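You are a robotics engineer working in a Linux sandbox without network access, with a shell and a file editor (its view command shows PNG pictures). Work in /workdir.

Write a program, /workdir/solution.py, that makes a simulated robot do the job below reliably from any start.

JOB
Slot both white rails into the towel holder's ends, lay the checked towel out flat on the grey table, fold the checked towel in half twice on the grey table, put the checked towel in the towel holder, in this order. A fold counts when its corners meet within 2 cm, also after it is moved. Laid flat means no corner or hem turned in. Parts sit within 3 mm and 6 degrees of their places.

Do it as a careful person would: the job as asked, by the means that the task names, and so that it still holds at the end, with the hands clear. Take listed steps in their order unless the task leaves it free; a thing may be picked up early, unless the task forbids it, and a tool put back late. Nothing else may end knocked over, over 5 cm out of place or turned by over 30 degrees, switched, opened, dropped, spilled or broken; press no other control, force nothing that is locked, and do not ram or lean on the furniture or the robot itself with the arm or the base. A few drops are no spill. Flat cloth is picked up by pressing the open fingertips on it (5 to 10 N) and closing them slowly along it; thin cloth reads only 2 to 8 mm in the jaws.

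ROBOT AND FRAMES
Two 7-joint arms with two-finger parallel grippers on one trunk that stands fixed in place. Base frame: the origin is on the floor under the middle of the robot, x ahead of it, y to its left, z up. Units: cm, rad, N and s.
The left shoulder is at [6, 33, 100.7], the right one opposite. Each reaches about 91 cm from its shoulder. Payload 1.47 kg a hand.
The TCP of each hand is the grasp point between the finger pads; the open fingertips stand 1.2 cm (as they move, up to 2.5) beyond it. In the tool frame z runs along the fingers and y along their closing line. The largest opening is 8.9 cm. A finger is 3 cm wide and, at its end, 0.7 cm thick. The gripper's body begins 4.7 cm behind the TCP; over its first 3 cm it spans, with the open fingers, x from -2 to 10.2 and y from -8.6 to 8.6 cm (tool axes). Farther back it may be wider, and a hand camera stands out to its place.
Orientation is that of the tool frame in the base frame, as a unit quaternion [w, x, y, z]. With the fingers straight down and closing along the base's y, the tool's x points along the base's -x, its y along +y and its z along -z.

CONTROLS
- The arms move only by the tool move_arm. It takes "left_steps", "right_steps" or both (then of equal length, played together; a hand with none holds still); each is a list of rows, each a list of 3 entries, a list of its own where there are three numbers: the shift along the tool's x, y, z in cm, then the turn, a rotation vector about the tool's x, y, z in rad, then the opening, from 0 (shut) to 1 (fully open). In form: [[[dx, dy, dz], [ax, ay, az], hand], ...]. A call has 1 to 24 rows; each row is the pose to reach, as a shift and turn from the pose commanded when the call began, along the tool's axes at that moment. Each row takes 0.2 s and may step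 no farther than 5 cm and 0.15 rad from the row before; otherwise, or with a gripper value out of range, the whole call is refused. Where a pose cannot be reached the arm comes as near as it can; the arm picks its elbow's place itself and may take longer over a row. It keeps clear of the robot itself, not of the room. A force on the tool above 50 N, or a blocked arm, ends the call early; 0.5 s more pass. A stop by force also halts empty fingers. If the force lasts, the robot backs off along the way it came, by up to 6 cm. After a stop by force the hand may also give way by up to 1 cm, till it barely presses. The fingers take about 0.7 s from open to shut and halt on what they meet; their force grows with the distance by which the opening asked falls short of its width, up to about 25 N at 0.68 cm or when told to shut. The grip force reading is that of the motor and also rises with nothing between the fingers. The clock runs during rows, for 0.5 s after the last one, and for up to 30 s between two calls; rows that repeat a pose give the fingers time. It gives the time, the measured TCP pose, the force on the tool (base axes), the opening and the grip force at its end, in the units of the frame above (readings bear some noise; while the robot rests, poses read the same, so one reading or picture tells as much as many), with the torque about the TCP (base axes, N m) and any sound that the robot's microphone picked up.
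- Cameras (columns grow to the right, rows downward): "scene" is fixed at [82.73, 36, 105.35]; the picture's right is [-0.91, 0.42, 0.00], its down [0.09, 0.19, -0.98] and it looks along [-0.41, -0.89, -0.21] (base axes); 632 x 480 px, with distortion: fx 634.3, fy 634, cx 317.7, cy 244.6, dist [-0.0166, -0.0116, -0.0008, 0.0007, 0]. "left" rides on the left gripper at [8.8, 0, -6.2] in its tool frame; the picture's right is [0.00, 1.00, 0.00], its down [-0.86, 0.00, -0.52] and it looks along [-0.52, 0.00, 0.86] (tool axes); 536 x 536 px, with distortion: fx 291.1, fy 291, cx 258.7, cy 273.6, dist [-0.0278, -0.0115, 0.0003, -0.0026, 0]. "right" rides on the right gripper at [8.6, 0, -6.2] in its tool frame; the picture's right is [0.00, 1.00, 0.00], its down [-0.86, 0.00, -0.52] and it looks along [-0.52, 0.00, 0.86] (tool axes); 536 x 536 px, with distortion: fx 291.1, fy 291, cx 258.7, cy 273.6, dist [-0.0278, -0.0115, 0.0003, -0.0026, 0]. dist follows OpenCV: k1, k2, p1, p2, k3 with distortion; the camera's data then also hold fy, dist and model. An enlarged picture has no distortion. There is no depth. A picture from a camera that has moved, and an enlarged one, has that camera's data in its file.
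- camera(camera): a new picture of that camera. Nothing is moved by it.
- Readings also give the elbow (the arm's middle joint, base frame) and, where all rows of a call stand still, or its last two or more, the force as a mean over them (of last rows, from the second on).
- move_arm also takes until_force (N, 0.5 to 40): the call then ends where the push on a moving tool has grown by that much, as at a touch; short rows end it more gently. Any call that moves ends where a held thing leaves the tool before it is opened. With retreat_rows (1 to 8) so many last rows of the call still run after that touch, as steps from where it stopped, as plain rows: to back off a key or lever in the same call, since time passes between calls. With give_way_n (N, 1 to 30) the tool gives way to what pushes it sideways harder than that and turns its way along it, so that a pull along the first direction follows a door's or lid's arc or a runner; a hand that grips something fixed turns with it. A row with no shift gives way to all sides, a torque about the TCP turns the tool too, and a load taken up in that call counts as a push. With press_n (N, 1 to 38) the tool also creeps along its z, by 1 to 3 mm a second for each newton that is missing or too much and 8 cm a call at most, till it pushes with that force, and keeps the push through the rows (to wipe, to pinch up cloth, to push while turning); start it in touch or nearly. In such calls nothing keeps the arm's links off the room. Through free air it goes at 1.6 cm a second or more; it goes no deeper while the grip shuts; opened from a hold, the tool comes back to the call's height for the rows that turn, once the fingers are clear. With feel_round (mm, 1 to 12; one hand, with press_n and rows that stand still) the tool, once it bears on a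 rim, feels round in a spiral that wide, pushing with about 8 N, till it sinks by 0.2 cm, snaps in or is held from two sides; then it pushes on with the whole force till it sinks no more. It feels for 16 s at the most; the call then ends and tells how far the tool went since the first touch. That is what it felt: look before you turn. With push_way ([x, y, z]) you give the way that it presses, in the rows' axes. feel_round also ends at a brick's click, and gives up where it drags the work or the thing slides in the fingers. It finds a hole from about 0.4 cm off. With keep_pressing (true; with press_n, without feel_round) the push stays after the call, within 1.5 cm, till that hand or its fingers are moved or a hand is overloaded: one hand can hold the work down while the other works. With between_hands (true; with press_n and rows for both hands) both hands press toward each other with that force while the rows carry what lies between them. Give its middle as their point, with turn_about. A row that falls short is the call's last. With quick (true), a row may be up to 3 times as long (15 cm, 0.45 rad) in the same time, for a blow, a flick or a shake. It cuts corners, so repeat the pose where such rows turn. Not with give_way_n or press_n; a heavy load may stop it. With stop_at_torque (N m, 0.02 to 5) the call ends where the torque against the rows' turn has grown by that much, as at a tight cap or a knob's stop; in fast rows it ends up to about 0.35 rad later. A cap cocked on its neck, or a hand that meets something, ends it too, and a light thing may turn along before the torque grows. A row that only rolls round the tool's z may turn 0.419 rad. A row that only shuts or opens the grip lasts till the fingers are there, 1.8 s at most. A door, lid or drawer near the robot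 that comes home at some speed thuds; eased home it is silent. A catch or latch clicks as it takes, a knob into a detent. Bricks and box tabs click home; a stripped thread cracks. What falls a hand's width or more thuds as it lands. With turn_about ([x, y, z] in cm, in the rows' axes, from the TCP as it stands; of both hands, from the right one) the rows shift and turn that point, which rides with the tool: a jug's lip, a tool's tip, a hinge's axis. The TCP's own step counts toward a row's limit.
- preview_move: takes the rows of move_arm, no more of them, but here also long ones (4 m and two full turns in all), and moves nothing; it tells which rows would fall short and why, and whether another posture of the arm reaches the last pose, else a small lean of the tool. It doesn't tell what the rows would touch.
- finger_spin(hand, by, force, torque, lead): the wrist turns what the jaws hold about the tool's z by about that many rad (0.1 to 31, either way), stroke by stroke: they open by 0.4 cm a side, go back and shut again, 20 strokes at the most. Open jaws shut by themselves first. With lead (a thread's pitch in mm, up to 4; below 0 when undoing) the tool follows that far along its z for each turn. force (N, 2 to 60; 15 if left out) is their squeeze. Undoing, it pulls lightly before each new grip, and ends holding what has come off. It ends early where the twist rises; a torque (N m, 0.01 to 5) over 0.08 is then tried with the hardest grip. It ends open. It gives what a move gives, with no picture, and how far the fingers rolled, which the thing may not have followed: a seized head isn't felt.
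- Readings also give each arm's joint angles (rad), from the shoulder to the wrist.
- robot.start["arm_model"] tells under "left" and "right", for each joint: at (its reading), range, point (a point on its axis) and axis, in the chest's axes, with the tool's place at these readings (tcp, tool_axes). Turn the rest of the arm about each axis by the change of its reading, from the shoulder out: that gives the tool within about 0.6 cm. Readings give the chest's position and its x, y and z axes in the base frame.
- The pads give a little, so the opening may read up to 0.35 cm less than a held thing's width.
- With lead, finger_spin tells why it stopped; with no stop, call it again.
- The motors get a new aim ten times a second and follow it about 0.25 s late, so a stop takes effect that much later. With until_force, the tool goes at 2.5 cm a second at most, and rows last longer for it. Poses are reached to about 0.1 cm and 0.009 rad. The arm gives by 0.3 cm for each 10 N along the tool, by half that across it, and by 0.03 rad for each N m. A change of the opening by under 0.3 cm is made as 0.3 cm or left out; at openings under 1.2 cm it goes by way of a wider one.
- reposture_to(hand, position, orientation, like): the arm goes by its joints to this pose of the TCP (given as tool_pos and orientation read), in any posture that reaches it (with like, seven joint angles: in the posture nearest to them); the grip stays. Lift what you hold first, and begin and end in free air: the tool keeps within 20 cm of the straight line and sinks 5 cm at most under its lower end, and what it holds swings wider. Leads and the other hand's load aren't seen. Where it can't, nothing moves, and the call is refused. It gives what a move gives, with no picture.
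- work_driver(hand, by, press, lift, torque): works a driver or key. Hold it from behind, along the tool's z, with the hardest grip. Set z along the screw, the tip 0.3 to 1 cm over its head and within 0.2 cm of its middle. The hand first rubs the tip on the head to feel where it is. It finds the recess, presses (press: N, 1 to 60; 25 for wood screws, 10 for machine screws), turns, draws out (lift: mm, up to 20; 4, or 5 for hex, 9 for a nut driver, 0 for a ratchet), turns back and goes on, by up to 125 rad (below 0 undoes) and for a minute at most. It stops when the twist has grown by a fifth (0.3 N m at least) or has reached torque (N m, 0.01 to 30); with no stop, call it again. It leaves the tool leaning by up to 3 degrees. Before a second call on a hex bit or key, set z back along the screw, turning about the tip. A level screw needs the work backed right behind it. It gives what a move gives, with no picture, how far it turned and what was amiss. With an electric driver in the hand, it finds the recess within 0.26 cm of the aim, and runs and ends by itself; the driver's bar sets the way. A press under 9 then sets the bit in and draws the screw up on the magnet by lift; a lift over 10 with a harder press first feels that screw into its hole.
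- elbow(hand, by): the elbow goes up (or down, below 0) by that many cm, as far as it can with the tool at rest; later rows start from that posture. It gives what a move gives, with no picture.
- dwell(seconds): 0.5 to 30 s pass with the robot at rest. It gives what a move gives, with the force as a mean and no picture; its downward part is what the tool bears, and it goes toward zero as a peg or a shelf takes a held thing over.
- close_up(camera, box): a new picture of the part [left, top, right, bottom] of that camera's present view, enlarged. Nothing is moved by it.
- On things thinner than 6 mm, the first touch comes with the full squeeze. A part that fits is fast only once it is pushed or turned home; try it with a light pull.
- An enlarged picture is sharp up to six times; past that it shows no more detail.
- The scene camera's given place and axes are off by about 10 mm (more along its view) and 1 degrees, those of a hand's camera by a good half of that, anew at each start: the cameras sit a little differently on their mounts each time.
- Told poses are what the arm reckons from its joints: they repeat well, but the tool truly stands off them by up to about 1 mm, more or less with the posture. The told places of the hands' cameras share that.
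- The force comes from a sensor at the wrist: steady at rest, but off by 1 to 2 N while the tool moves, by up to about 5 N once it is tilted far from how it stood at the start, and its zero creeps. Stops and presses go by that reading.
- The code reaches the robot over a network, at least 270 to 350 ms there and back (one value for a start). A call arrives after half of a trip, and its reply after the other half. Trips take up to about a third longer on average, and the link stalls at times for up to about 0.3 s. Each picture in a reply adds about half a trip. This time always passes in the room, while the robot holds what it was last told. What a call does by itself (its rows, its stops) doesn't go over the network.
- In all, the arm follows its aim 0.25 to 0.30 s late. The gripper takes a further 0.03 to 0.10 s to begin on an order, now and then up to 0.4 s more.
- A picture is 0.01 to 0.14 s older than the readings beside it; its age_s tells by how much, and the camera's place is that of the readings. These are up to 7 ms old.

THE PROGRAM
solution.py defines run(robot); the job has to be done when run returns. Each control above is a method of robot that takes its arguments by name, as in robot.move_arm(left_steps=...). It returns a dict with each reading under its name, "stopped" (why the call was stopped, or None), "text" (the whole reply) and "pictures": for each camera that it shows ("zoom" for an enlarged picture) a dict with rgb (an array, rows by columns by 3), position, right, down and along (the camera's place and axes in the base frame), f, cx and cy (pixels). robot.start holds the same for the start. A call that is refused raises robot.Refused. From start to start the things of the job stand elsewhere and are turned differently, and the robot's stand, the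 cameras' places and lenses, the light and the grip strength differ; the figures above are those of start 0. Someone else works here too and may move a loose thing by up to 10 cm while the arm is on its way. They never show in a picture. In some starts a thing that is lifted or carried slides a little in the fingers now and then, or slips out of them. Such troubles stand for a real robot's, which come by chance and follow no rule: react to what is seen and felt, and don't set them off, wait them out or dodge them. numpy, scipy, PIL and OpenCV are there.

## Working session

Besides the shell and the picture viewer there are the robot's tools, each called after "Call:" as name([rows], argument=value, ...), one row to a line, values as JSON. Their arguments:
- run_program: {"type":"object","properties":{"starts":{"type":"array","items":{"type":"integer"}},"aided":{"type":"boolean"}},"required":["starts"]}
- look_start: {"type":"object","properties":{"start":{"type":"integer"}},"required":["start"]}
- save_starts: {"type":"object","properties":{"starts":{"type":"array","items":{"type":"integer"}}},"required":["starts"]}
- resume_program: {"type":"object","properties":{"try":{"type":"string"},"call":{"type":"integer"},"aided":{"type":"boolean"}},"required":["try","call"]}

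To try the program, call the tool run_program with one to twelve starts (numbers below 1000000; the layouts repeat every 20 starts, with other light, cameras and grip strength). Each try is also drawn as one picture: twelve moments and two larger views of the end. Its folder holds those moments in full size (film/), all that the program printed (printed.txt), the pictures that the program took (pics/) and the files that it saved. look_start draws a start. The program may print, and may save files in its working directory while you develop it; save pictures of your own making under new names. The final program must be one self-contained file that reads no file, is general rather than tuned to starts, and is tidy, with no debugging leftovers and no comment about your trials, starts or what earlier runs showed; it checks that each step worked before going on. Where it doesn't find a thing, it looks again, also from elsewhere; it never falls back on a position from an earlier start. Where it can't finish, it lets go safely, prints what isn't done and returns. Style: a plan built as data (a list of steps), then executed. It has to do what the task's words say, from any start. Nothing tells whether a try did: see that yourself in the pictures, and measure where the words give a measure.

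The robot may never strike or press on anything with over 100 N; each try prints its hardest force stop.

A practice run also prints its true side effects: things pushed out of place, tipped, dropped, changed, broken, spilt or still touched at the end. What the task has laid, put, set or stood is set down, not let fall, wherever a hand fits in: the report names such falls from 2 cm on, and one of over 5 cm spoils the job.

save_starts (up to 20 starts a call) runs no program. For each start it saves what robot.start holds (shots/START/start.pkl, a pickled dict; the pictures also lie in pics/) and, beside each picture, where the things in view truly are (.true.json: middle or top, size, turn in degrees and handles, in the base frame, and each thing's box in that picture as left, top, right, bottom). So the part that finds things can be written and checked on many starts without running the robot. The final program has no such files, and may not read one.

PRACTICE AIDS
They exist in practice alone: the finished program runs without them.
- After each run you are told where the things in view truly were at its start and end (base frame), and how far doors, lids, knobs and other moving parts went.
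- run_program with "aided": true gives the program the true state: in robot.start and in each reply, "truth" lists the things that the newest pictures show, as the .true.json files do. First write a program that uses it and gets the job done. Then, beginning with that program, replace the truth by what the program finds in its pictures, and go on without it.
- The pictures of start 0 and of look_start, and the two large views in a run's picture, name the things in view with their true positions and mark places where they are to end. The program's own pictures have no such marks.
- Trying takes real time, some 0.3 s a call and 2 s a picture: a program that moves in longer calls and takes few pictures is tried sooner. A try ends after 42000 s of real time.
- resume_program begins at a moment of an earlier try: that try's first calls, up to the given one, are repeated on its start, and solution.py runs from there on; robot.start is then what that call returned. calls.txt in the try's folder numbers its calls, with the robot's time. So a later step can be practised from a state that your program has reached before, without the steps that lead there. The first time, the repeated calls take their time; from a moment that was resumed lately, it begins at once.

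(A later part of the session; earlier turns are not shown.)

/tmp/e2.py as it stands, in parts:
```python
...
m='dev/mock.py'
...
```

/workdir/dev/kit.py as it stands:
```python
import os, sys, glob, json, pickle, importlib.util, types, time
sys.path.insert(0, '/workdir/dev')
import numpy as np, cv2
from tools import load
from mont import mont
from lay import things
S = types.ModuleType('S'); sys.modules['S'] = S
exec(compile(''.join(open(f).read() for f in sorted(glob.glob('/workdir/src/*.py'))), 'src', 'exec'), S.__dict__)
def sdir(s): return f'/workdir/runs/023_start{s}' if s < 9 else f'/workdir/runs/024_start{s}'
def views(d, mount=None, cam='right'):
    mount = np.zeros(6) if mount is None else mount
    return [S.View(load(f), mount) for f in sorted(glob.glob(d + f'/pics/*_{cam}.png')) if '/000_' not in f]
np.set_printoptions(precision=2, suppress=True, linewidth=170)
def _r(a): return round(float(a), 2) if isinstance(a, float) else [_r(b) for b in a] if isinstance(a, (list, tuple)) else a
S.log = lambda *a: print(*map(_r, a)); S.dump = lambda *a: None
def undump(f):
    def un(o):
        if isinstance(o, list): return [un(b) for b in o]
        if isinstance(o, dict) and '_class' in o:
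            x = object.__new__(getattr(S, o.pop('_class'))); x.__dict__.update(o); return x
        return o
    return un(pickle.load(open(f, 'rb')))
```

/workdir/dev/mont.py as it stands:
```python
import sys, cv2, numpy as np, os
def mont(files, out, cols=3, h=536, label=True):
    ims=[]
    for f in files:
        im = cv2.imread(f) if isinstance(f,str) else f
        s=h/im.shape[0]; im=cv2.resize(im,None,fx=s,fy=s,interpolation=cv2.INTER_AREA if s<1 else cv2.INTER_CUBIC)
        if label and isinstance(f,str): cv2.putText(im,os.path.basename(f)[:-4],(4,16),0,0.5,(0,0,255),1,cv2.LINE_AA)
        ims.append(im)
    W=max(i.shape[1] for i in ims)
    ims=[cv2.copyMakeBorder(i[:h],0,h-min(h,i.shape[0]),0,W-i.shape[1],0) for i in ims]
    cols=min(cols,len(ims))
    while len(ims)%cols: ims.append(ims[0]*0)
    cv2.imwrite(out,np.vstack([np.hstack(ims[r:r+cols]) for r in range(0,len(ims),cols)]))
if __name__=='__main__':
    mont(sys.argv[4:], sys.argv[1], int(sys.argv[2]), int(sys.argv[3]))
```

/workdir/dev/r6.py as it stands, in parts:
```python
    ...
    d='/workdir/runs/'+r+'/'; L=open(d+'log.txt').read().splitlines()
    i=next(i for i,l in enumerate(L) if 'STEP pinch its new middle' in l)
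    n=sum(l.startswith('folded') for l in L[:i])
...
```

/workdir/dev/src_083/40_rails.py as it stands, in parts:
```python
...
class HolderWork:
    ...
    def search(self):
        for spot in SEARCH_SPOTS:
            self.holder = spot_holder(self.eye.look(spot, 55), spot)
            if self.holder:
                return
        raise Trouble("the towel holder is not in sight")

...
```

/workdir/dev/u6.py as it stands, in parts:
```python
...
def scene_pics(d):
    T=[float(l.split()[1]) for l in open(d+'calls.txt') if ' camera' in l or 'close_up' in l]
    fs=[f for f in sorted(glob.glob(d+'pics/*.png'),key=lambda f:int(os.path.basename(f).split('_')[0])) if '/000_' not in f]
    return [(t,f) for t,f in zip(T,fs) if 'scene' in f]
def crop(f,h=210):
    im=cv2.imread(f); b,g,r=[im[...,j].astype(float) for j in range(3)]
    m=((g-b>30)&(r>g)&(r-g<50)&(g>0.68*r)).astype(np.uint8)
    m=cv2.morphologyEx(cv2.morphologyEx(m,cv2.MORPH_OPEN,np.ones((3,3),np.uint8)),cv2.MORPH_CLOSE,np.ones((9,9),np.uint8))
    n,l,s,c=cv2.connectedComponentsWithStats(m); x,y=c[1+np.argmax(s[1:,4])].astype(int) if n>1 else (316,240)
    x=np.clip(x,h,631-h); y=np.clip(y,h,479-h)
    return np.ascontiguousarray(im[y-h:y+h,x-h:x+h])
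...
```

View /workdir/tmp/m.png

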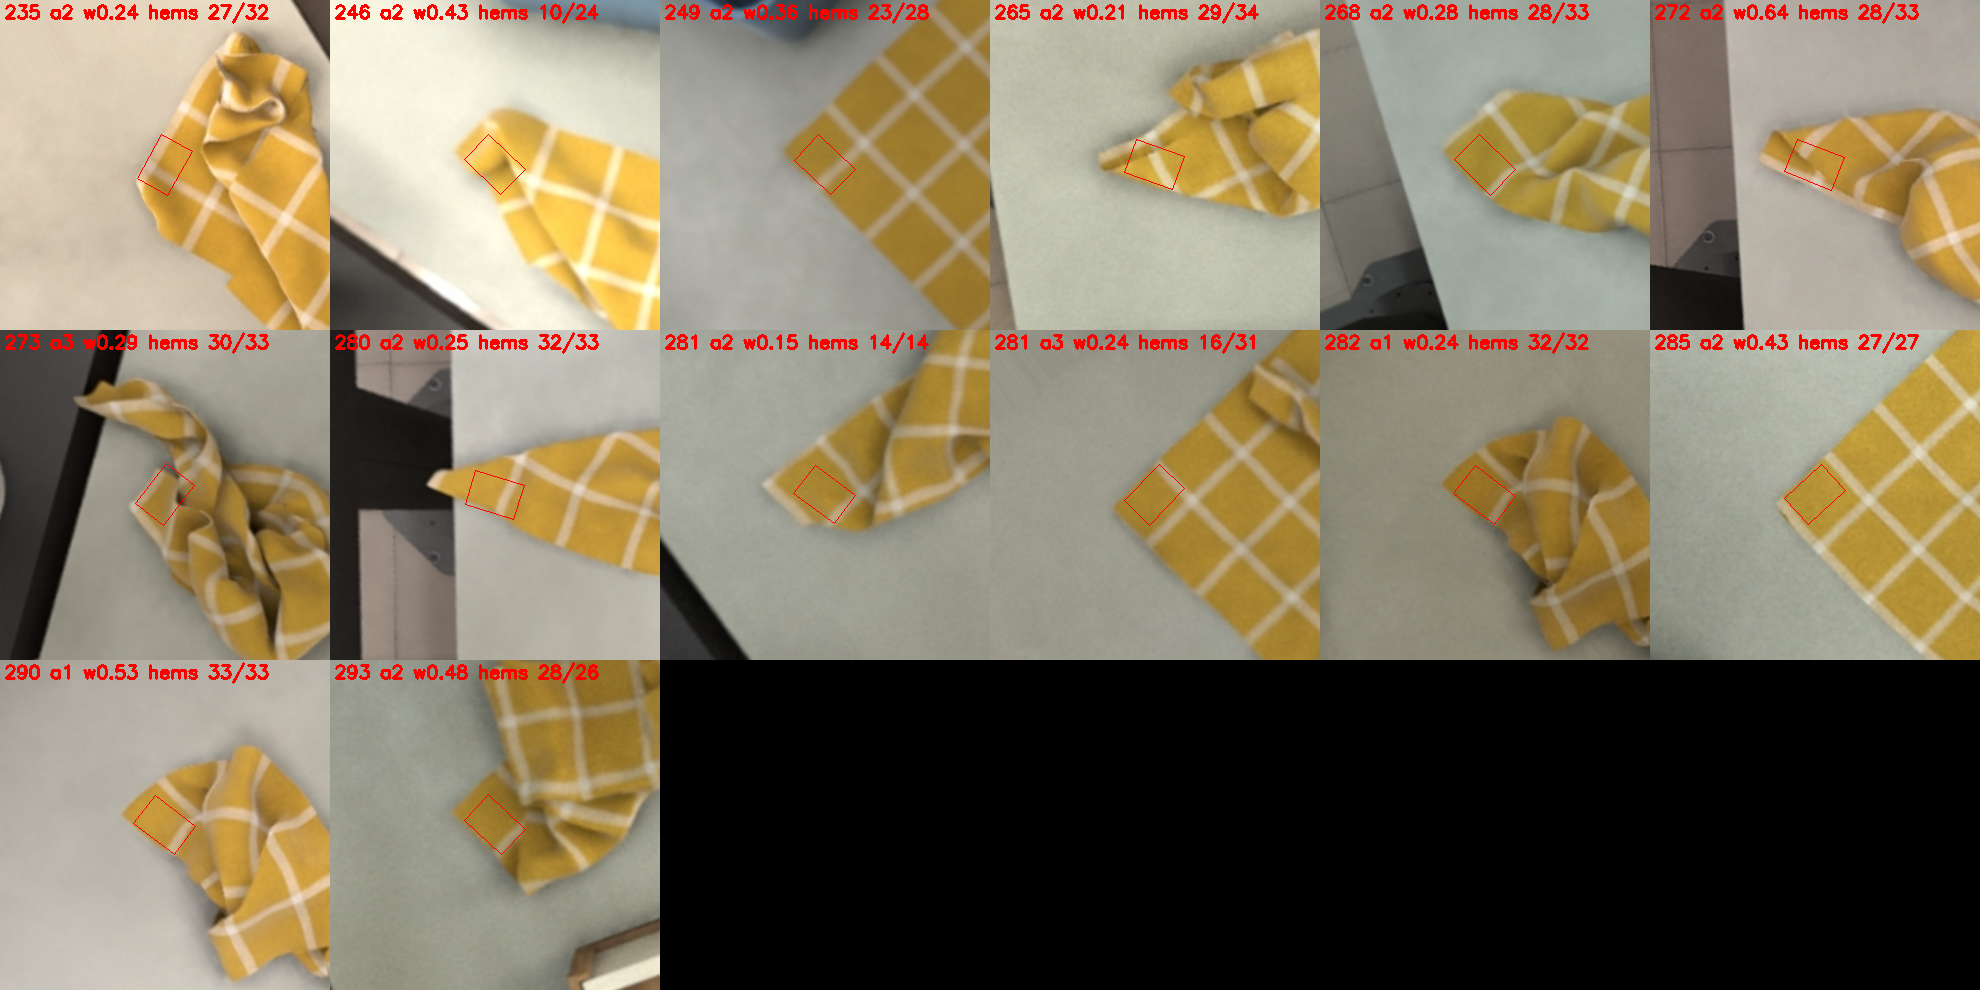

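```bash
cd /workdir/dev; cat > u8.py <<'EOF'
"""flat shear against fold-1 skew"""
import sys,glob,re,numpy as np
def T(l):
    C=np.array(eval(re.search(r'TRUTH (\[\[.*?\]\])',l).group(1))); m=np.array(re.search(r'\]\] \[([^\]]*)\]',l).group(1).split(),float); C[:,:2]+=m; return C
u=lambda v:v/np.linalg.norm(v)
for d in sorted(sum([glob.glob(f'/workdir/runs/{a}*/') for a in sys.argv[1:]],[])):
    L=open(d+'log.txt').read().splitlines()
    i=[k for k,l in enumerate(L) if l.startswith('STEP pinch its middle')]; j=[k for k,l in enumerate(L) if l.startswith('STEP see that the first')]
    if not i or not j: continue
    i,j=i[0],j[0]
    F=T([l for l in L[:i] if 'TRUTH' in l][-1]); mid=[T(l) for l in L[i:j] if 'TRUTH' in l]; H=[T(l) for l in L[j:] if 'TRUTH' in l]
    H=H[0] if H else mid[-1]
    far=[0,1] if F[[0,1],0].mean()>F[[2,3],0].mean() else [2,3]; near=[3,2] if far==[0,1] else [1,0]
    if F[far[0],1]<F[far[1],1]: far=far[::-1]; near=near[::-1]    # left first
    def skew(C):
        lat=u((C[far[0]]-C[far[1]]+C[near[0]]-C[near[1]])[:2]); ah=np.array([lat[1],-lat[0]])
        D=(C[far]-C[near])[:,:2]; return D@lat, D@ah
    cr=[l for l in L[i:j] if l.startswith('crease')][0].split(); ld=[l for l in L[i:j] if l.startswith('landing')][0].split()
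    w=re.findall(r'\]\)?,? (\d\.\d+)',[x for x in L[i:j] if x.startswith('pinch')][-1])
    print(d[-4:-1],'far-left own',far[0],'flat d %5.2f'%skew(F)[0].mean(),'| pinched,lift,hover,laid',' '.join('%5.2f'%skew(C)[0].mean() for C in mid),'| half s',skew(H)[0].round(1),'long',skew(H)[1].round(1),'| skew',cr[-1],'turn',round(float(ld[-2])-float(cr[-3])) if 'skew' in cr else '', 'lean',ld[-1],w)
EOF
python3 u8.py 059 078 081 082 084
```

```text
200 far-left own 1 flat d -0.27 | pinched,lift,hover,laid -0.22 -0.49 -0.47 -0.26 | half s [-0.  -0.5] long [0.4 0.3] | skew -7.46 turn 30 lean 0.6 ['0.41', '0.32']
202 far-left own 1 flat d -0.07 | pinched,lift,hover,laid -0.28 -0.52 -0.62 -0.23 | half s [-0.2 -0.3] long [0.5 0.1] | skew -1.87 turn 70 lean 0.6 ['0.24', '0.24']
206 far-left own 1 flat d -0.79 | pinched,lift,hover,laid -0.99 -1.07 -1.40 -0.79 | half s [-0.7 -0.8] long [0.4 0.2] | skew -19.29 turn 32 lean 0.6 ['0.4', '0.28']
211 far-left own 1 flat d -0.24 | pinched,lift,hover,laid -0.57 -0.64 -0.68 -0.40 | half s [-0.3 -0.5] long [0.2 0.2] | skew -8.98 turn 34 lean 0.6 ['0.23', '0.28']
214 far-left own 1 flat d -0.70 | pinched,lift,hover,laid -0.97 -0.87 -1.48 -0.76 | half s [-0.7 -0.8] long [0.2 0.1] | skew -20.78 turn 39 lean 0.6 ['0.35', '0.38']
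220 far-left own 1 flat d -0.34 | pinched,lift,hover,laid -0.50 -1.30 -1.28 -1.36 -1.08 | half s [-0.8 -1.3] long [ 0.5 -0.2] | skew -3.36 turn 18 lean 0.6 ['0.51', '0.39']
221 far-left own 1 flat d -0.37 | pinched,lift,hover,laid -0.80 -0.74 -0.69 -0.51 -0.52 | half s [-0.4 -0.6] long [0.1 0.1] | skew -7.93 turn 28 lean 0.6 ['0.28', '0.32']
223 far-left own 1 flat d -0.52 | pinched,lift,hover,laid -0.69 -0.55 -0.64 -0.54 -0.34 | half s [-0.3 -0.4] long [-0.1 -0.1] | skew -14.12 turn 16 lean 0.6 ['0.24', '0.48']
227 far-left own 1 flat d -0.41 | pinched,lift,hover,laid -0.38 -0.64 -0.58 -0.32 -0.34 | half s [-0.1 -0.5] long [ 0.1 -0. ] | skew -1.42 turn 26 lean 0.6 ['0.23', '0.42']
228 far-left own 1 flat d -0.37 | pinched,lift,hover,laid -0.48 -0.58 -0.46 -0.37 -0.32 | half s [-0.2 -0.5] long [0.2 0.1] | skew -6.17 turn 33 lean 0.6 ['0.23', '0.32']
230 far-left own 1 flat d -0.72 | pinched,lift,hover,laid -0.73 -2.81 -2.92 -2.96 -2.73 | half s [-2.8 -2.6] long [ 3.4 -0.3] | skew -19.23 turn 36 lean 0.6 ['0.25', '0.31']
231 far-left own 1 flat d -0.63 | pinched,lift,hover,laid -0.89 -1.02 -0.86 -0.75 -0.62 | half s [-0.5 -0.8] long [0.3 0.1] | skew -19.49 turn 35 lean 0.6 ['0.25', '0.47']
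233 far-left own 1 flat d -0.34 | pinched,lift,hover,laid -0.59 -1.08 -0.89 -0.89 -0.70 | half s [-0.6 -0.8] long [ 0.1 -0.2] | skew -11.16 turn 4 lean 0.6 ['0.32', '0.36']
235 far-left own 2 flat d -0.03 | pinched,lift,hover,laid  0.14  0.17  0.30  0.17  0.16 | half s [0.2 0.2] long [0.1 0.1] | skew -7.6 turn 36 lean 0.6 ['0.41', '0.24']
242 far-left own 1 flat d -0.17 | pinched,lift,hover,laid -0.31 -0.49 -0.22 -0.07 | half s [-0.1 -0.2] long [ 0.1 -0.2] | skew -7.66 turn 67 lean 0.6 ['0.23', '0.23']
243 far-left own 1 flat d -0.29 | pinched,lift,hover,laid -0.79 -0.88 -0.54 -0.61 | half s [-0.4 -0.8] long [ 0.1 -0.2] | skew -15.05 turn 10 lean 0.6 ['0.25', '0.31']
244 far-left own 1 flat d -0.43 | pinched,lift,hover,laid -0.50 -0.55 -0.35 -0.29 | half s [-0.2 -0.4] long [-0.1 -0. ] | skew -11.07 turn 28 lean 0.6 ['0.25', '0.31']
245 far-left own 1 flat d -0.24 | pinched,lift,hover,laid -0.33 -0.41 -0.05  0.00 | half s [-0.2  0.2] long [ 0.1 -0.1] | skew -7.5 turn 64 lean 0.6 ['0.3', '0.3']
247 far-left own 1 flat d -0.21 | pinched,lift,hover,laid -0.45 -0.63 -0.43 -0.45 | half s [-0.4 -0.5] long [ 0.4 -0.2] | skew -9.9 turn 27 lean 0.6 ['0.23', '0.44']
250 far-left own 1 flat d -0.32 | pinched,lift,hover,laid -0.26 -0.91 -0.63 -0.60 | half s [-0.4 -0.8] long [ 0.4 -0.3] | skew -4.76 turn 31 lean 0.6 ['0.48', '0.28']
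260 far-left own 1 flat d -0.72 | pinched,lift,hover,laid -0.90 -0.65 -0.71 -0.60 | half s [-0.5 -0.7] long [0.1 0.1] | skew -10.76 turn 22 lean 0.6 ['0.24', '0.24']
262 far-left own 1 flat d -0.68 | pinched,lift,hover,laid -0.64 -0.54 -0.25 -0.29 | half s [-0.2 -0.4] long [0. 0.] | skew -16.64 turn 64 lean 0.6 ['0.3', '0.27']
265 far-left own 3 flat d -0.56 | pinched,lift,hover,laid -0.55 -0.61 -0.66 -0.47 | half s [-0.6 -0.4] long [ 0.2 -0.2] | skew -16.22 turn 64 lean 0.6 ['0.31', '0.36']
266 far-left own 1 flat d -0.24 | pinched,lift,hover,laid -0.38 -0.40 -0.33 -0.29 | half s [-0.2 -0.4] long [ 0.1 -0.1] | skew -12.02 turn 29 lean 0.6 ['0.26', '0.29']
267 far-left own 1 flat d  0.31 | pinched,lift,hover,laid  0.02 -0.74 -0.79 -0.69 | half s [-0.5 -0.9] long [ 0.4 -0.3] | skew 0.75 turn 26 lean 0.6 ['0.51', '0.48']
272 far-left own 3 flat d -0.35 | pinched,lift,hover,laid -0.48 -0.53 -0.46 -0.38 | half s [-0.2 -0.6] long [0.1 0. ] | skew -3.85 turn 29 lean 0.6 ['0.24', '0.24']
273 far-left own 2 flat d  1.41 | pinched,lift,hover,laid  1.18  0.47  0.22  0.20 | half s [0.4 0. ] long [0.1 0. ] | skew 16.61 turn 11 lean 0.6 ['0.32', '0.29']
280 far-left own 0 flat d  0.39 | pinched,lift,hover,laid  0.57  0.99  1.08  1.01 | half s [0.9 1.1] long [-0.3  0.4] | skew 20.61 turn 12 lean 0.6 ['0.28', '0.31']
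282 far-left own 2 flat d  1.61 | pinched,lift,hover,laid  1.40  0.90  1.38  1.28 | half s [1.8 0.8] long [ 1.3 -0.1] | skew 16.83 turn 6 lean 0.6 ['0.24', '0.24']
283 far-left own 1 flat d -0.06 | pinched,lift,hover,laid -0.28 -0.38 -0.47 -0.33 | half s [-0.1 -0.6] long [0.5 0.2] | skew -4.49 turn 13 lean 0.6 ['0.25', '0.25']
285 far-left own 1 flat d  0.11 | pinched,lift,hover,laid -0.44 -0.97 -0.72 -0.63 | half s [-0.4 -0.8] long [ 0.2 -0.5] | skew -12.24 turn 61 lean 0.6 ['0.32', '0.29']
286 far-left own 1 flat d -0.88 | pinched,lift,hover,laid -0.94 -1.25 -1.70 -1.68 | half s [-1.2 -2.2] long [0.3 1.4] | skew -11.61 turn 34 lean 0.6 ['0.32', '0.32']
287 far-left own 1 flat d -0.40 | pinched,lift,hover,laid -0.36 -0.48 -0.44 -0.43 | half s [-0.5 -0.4] long [ 0.1 -0.2] | skew -11.26 turn 27 lean 0.6 ['0.48', '0.22']
288 far-left own 1 flat d -1.08 | pinched,lift,hover,laid -1.00 -1.19 -1.15 -1.07 | half s [-1.1 -1.1] long [ 0.  -0.3] | skew -25.45 turn 33 lean 0.6 ['0.23', '0.56']
290 far-left own 1 flat d  0.23 | pinched,lift,hover,laid -0.04 -0.15 -0.26 -0.19 | half s [-0.1 -0.2] long [ 0.2 -0.3] | skew -9.36 turn 32 lean 0.6 ['0.41', '0.36']
294 far-left own 2 flat d  1.76 | pinched,lift,hover,laid  1.86  1.43  1.80  1.71 | half s [2.2 1.2] long [ 1.6 -0. ] | skew 25.07 turn 35 lean 0.6 ['0.29', '0.29']
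297 far-left own 1 flat d -0.81 | pinched,lift,hover,laid -0.83 -0.83 -0.72 -0.59 | half s [-0.5 -0.7] long [0.2 0.3] | skew -14.37 turn 25 lean 0.6 ['0.39', '0.48']
```

```bash
cd /workdir/dev; cat > u9.py <<'EOF'
from u6 import *
ims=[]
for d in sorted(sum([glob.glob(f'/workdir/runs/{a}*/') for a in sys.argv[1:]],[])):
    pics=scene_pics(d); L=open(d+'log.txt').read().splitlines()
    i=[k for k,l in enumerate(L) if l.startswith('STEP pinch its new')]
    if not i: continue
    t=float(L[i[0]].split()[-1]); c=[f for tt,f in pics if t<tt<t+50]
    if not c: continue
    im=cv2.resize(crop(c[0],120),None,fx=2,fy=2,interpolation=cv2.INTER_CUBIC); cv2.putText(im,d[-4:-1],(4,18),0,.65,(0,0,255),2); ims.append(im)
mont(ims,'/workdir/tmp/m.png',4,480)
EOF
python3 u9.py 084 081_start243 081_start247 081_start250 081_start244
```

```text
(no output)
```

View /workdir/tmp/m.png

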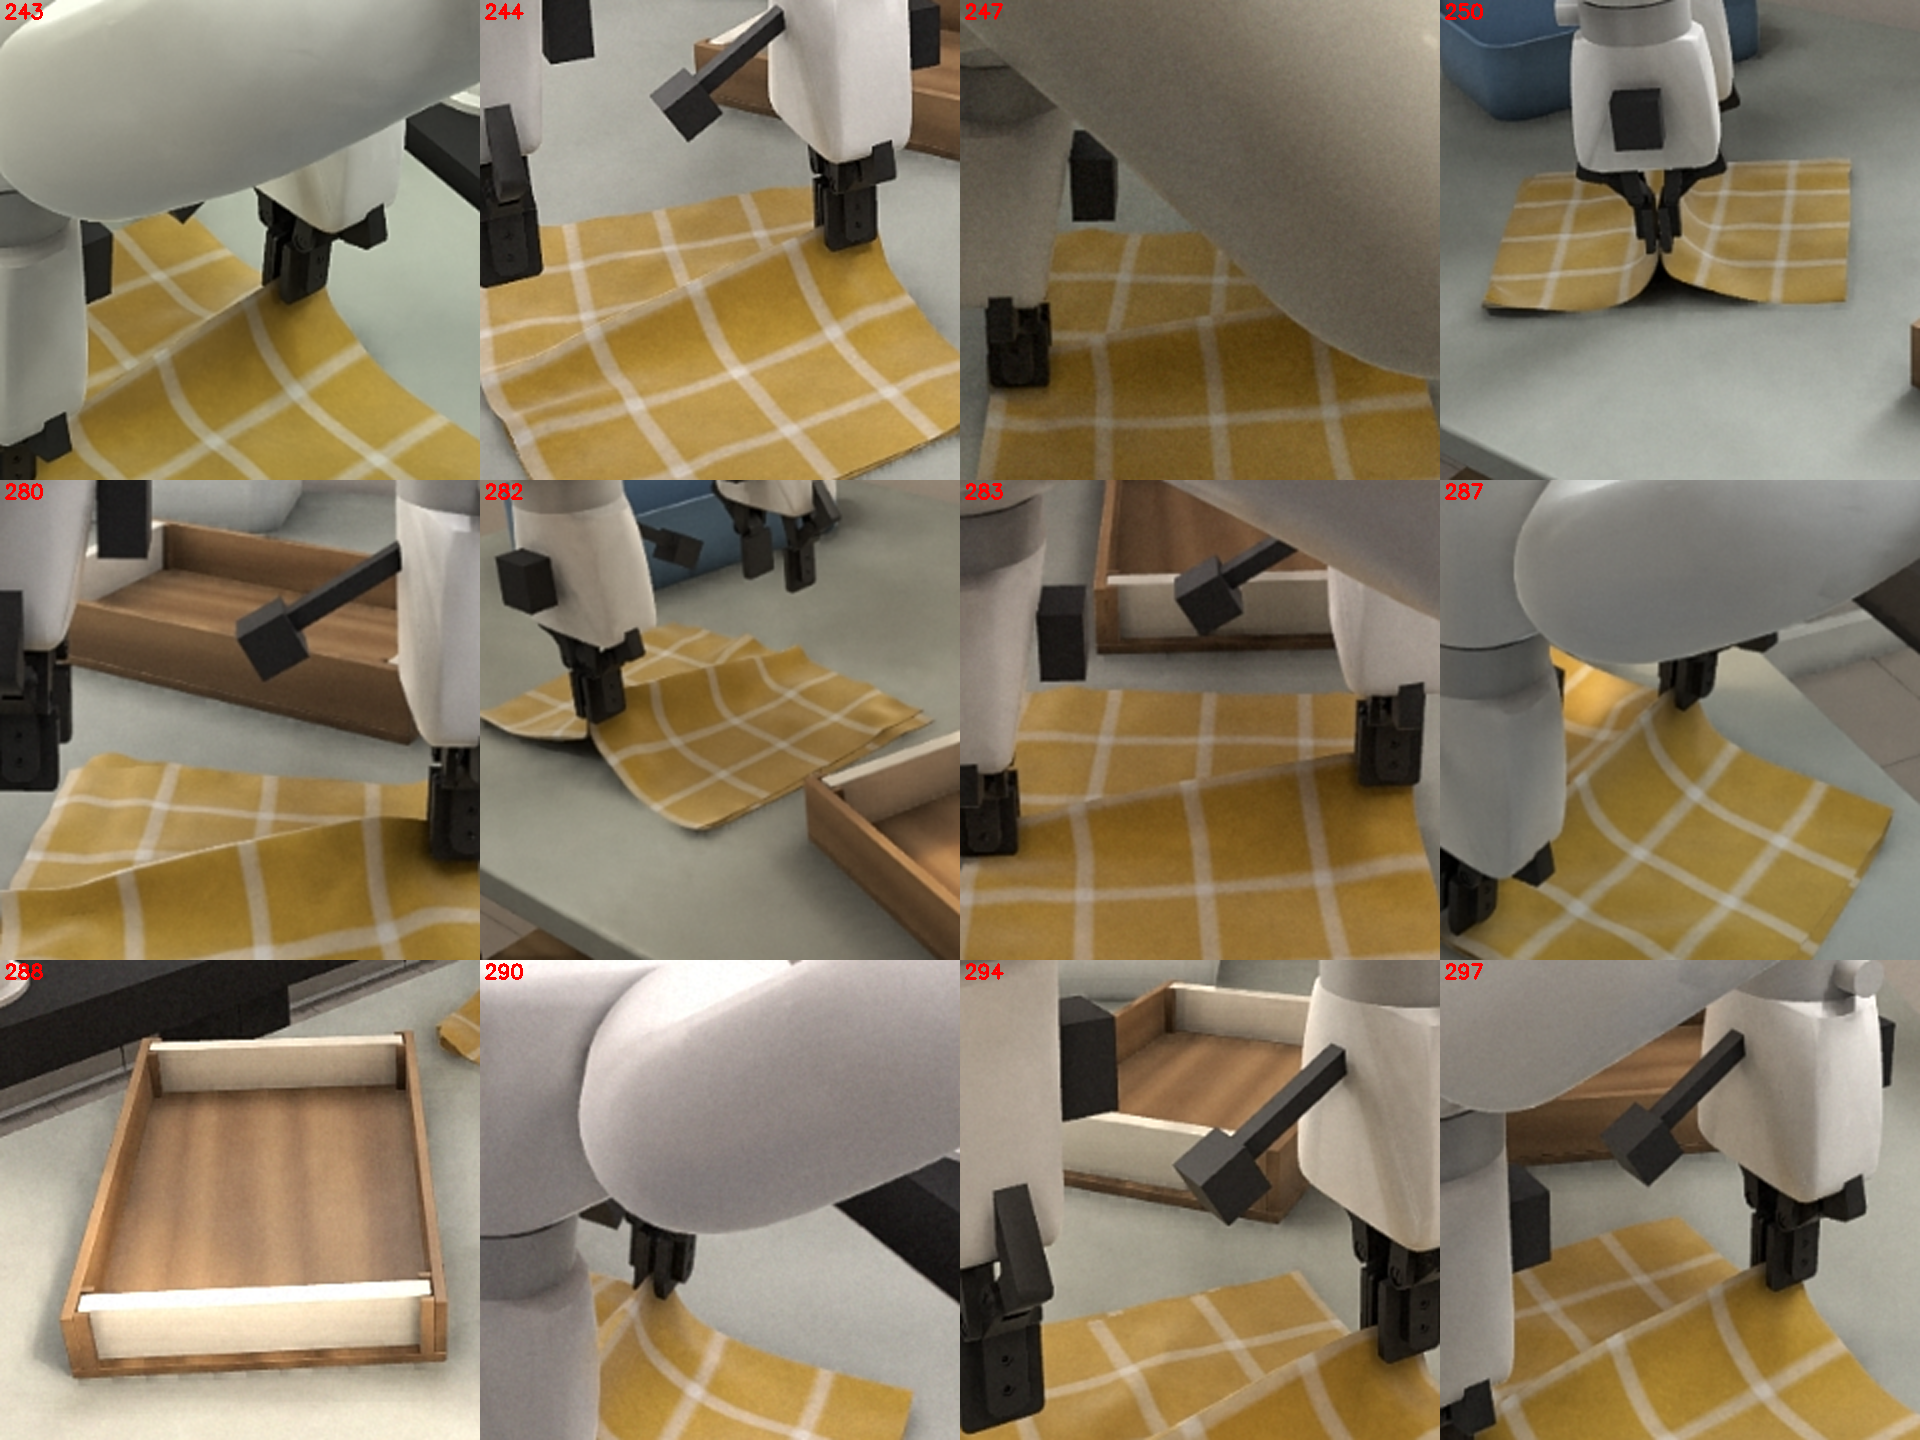

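```bash
cd /workdir; for d in runs/077* runs/078_start228 runs/078_start235 runs/081_start243 runs/081_start250 runs/082_start267 runs/082_start272 runs/084_start283; do echo == $d; grep -B6 -A4 "^scooping" $d/log.txt | grep -E "^folded|^scoop|^  moved|TRUTH" | cut -c1-190; done
```

```text
== runs/077_start200
scooping [ 74.78 -37.34  74.31] 1.27 [-2.1 -2.4  5.8] [0.14 0.18]
scoop [ 74.89 -37.1   74.41] 0.84
   TRUTH [[0.1, 0.2, 0.7], [-0.3, 0.6, 0.1], [0.2, 0.0, 0.1], [0.1, -0.8, 0.5]] [ 93.12 -26.9 ] 0.24 79.8 pairs [1.  0.8 0.8 0.9 0.6 1.5]
scooped [11.4 -8.3] x [ 0.2  0.3  0.1 -0.6] y [ 0.1  0.6 -0.1 -0.6] z [0.7 0.1 0.1 0.5] max 1.51 0.84 [-1.3 -0.2  7.1]
== runs/078_start228
folded [23.66 17.09 23.52 16.7 ] 0.7 [23.91, 17.3] [53.65 -5.53 52.57 18.1  35.51 17.12 36.98 -6.35]
   TRUTH [[-0.1, 0.2, 0.6], [-0.5, 0.1, 0.1], [0.2, 0.1, 0.2], [0.5, -0.4, 0.2]] [52.25 17.75] 0.26 76.1 pairs [1.  0.8 0.7 0.6 0.6 1.1]
scooping [45.26 -2.37 74.3 ] 1.33 [-0.7 -4.3  6.7] [-0.01  0.22]
scoop [45.21 -2.1  74.21] 0.72
   TRUTH [[-0.2, 0.2, 0.6], [-0.6, 0.1, 0.1], [0.2, 0.1, 0.2], [0.5, -0.5, 0.2]] [52.28 17.98] 0.24 78.4 pairs [1.1 0.8 0.6 0.7 0.6 1.3]
  moved 556.9 [['right', array([45.14, -4.55, 82.78]), 0.72]]
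== runs/078_start235
folded [23.13 16.65 23.27 16.92] 0.52 [23.79, 17.2] [ 72.41  -7.92  64.96 -29.81  80.62 -35.45  88.39 -13.51]
   TRUTH [[0.3, -0.6, 0.6], [0.3, -0.1, 0.5], [-0.2, 0.5, 0.1], [-0.3, 0.1, 1.4]] [ 88.02 -13.53] 0.26 75.4 pairs [1.2 0.9 0.5 1.4 1.3 1.1]
scooping [ 74.09 -29.5   74.36] 1.51 [-0.6 -1.8  6.2] [0.08 0.21]
scoop [ 74.25 -29.03  74.57] 0.89
   TRUTH [[0.4, -0.5, 0.6], [0.3, -0.1, 0.5], [-0.2, 0.5, 0.1], [-0.3, 0.2, 1.4]] [ 87.95 -13.68] 0.23 76.6 pairs [1.3 0.9 0.4 1.3 1.3 1.1]
  moved 679.8 [['right', array([ 72.97, -31.62,  82.34]), 0.79]]
== runs/081_start243
folded [23.73 17.27 23.5  16.5 ] 0.8 [24.0, 17.43] [ 52.83 -25.48  48.28  -2.19  31.38  -5.79  36.65 -28.69]
   TRUTH [[-0.0, 0.2, 0.6], [-0.6, -0.1, 0.1], [0.2, 0.1, 0.3], [0.6, -0.4, 0.5]] [47.95 -2.65] 0.27 76.0 pairs [0.9 0.8 0.8 0.7 0.4 1.3]
scooping [ 44.06 -23.64  74.31] 1.49 [-0.9 -5.1  7.7] [-0.04  0.22]
scoop [ 44.02 -23.53  74.27] 1.36
   TRUTH [[-0.1, 0.2, 0.6], [-0.7, -0.0, 0.1], [0.2, 0.2, 0.3], [0.6, -0.3, 0.5]] [47.9  -2.58] 0.25 78.0 pairs [0.9 0.9 0.8 0.7 0.4 1.4]
  moved 553.7 [['right', array([ 44.32, -25.65,  82.95]), 1.36]]
== runs/081_start250
folded [23.14 17.12 23.39 16.62] 0.35 [23.91, 17.25] [ 47.43 -34.26  40.65 -12.14  24.24 -17.02  31.57 -39.24]
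   TRUTH [[0.2, -0.2, 0.7], [-1.1, 0.2, 0.1], [0.4, 0.2, 0.1], [0.6, -0.2, 0.4]] [ 40.42 -12.35] 0.27 75.6 pairs [0.5 1.5 1.5 0.5 0.8 1.8]
scooping [ 38.55 -33.41  74.34] 1.4 [-0.1 -1.2  6.5] [-0.07  0.22]
scoop [ 38.56 -33.39  74.39] 0.84
   TRUTH [[0.2, -0.2, 0.7], [-1.2, 0.1, 0.1], [0.4, 0.3, 0.1], [0.5, -0.1, 0.4]] [ 40.77 -12.97] 0.23 78.3 pairs [0.4 1.6 1.6 0.5 0.8 1.7]
  moved 585.9 [['right', array([ 38.98, -35.47,  82.85]), 0.72]]
== runs/082_start267
folded [23.88 17.24 23.2  16.78] 0.78 [24.2, 17.35] [ 56.86 -23.57  50.29  -0.61  33.87  -5.86  40.68 -28.04]
   TRUTH [[0.3, -0.2, 1.2], [-1.8, 0.5, 0.3], [0.7, 0.1, 0.1], [0.9, -0.3, 0.5]] [49.92 -1.07] 0.27 75.8 pairs [0.9 2.5 2.4 0.6 1.2 2.8]
scooping [ 47.86 -22.12  74.29] 1.39 [ 1.2 -3.3  5.7] [-0.06  0.21]
scoop [ 47.86 -21.79  74.49] 0.88
   TRUTH [[0.3, -0.2, 1.2], [-1.8, 0.4, 0.3], [0.7, 0.1, 0.1], [0.9, -0.3, 0.5]] [50.02 -1.4 ] 0.24 77.0 pairs [0.9 2.5 2.4 0.6 1.2 2.8]
  moved 577.2 [['right', array([ 48.11, -24.27,  82.59]), 0.54]]
== runs/082_start272
folded [23.06 16.88 23.21 17.  ] 0.58 [23.72, 17.46] [ 72.04   7.52  60.76 -12.59  75.67 -20.5   87.12  -0.31]
   TRUTH [[0.5, -0.6, 0.2], [0.2, -0.5, 0.9], [0.4, -0.5, 1.1], [-1.2, 1.6, 0.1]] [86.15 -0.2 ] 0.27 75.8 pairs [2.8 0.3 0.8 2.9 0.9 2.7]
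scooping [ 70.16 -13.34  74.37] 1.52 [-1.7 -3.   6.9] [0.11 0.2 ]
scoop [ 70.23 -13.24  74.35] 1.32
   TRUTH [[0.5, -0.6, 0.2], [0.2, -0.5, 0.9], [0.5, -0.5, 1.1], [-1.2, 1.6, 0.1]] [86.05 -0.4 ] 0.24 76.4 pairs [2.8 0.3 0.8 2.9 0.9 2.7]
folded [22.43 16.97 22.53 16.95] 0.82 [23.37, 17.44] [ 71.92   7.35  61.07 -12.29  76.07 -20.22  86.95  -0.48]
   TRUTH [[0.5, -0.6, 0.2], [0.2, -0.5, 0.9], [0.5, -0.5, 1.1], [-1.2, 1.6, 0.1]] [86.05 -0.4 ] 0.26 76.0 pairs [2.8 0.3 0.8 2.9 0.9 2.7]
scooping [ 70.29 -13.3   74.36] 1.47 [-1.8 -2.9  6.5] [0.11 0.19]
scoop [ 70.32 -13.25  74.37] 1.32
   TRUTH [[0.6, -0.6, 0.2], [0.3, -0.5, 0.9], [0.5, -0.4, 1.1], [-1.3, 1.6, 0.1]] [86.02 -0.38] 0.24 76.3 pairs [2.9 0.3 0.8 2.9 0.9 2.8]
folded [22.28 16.84 22.25 16.96] 0.94 [23.18, 17.36] [ 71.72   7.14  61.28 -12.55  76.35 -20.06  86.89  -0.47]
   TRUTH [[0.5, -0.6, 0.2], [0.3, -0.5, 0.9], [0.4, -0.5, 1.1], [-1.3, 1.5, 0.1]] [86.08 -0.33] 0.26 76.0 pairs [2.8 0.2 0.7 2.8 0.9 2.7]
scooping [ 70.49 -13.48  74.26] 1.32 [-2.1 -2.7  6.5] [0.11 0.2 ]
scoop [ 70.52 -13.32  74.17] 0.64
   TRUTH [[0.6, -0.6, 0.2], [0.3, -0.5, 0.9], [0.5, -0.5, 1.1], [-1.3, 1.6, 0.1]] [86.02 -0.4 ] 0.24 77.0 pairs [2.9 0.3 0.8 2.9 0.9 2.8]
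  moved 835.5 [['right', array([ 69.31, -15.41,  82.76]), 0.55]]
== runs/084_start283
folded [23.66 17.29 23.51 16.49] 0.86 [23.92, 17.62] [ 53.25 -24.98  48.69  -1.76  31.78  -5.41  37.1  -28.31]
   TRUTH [[-0.4, 0.3, 0.8], [-0.6, 0.1, 0.1], [0.3, -0.0, 0.1], [0.7, -0.3, 0.6]] [48.3  -2.47] 0.27 76.1 pairs [1.3 0.9 0.8 0.7 1.  1.4]
scooping [ 44.46 -23.12  74.38] 1.35 [-1.3 -3.7  6.1] [-0.04  0.21]
scoop [ 44.45 -23.06  74.36] 1.25
   TRUTH [[-0.3, 0.3, 0.8], [-0.6, 0.0, 0.1], [0.3, 0.0, 0.1], [0.7, -0.4, 0.6]] [48.12 -2.33] 0.24 78.3 pairs [1.2 0.9 0.8 0.8 1.  1.4]
```

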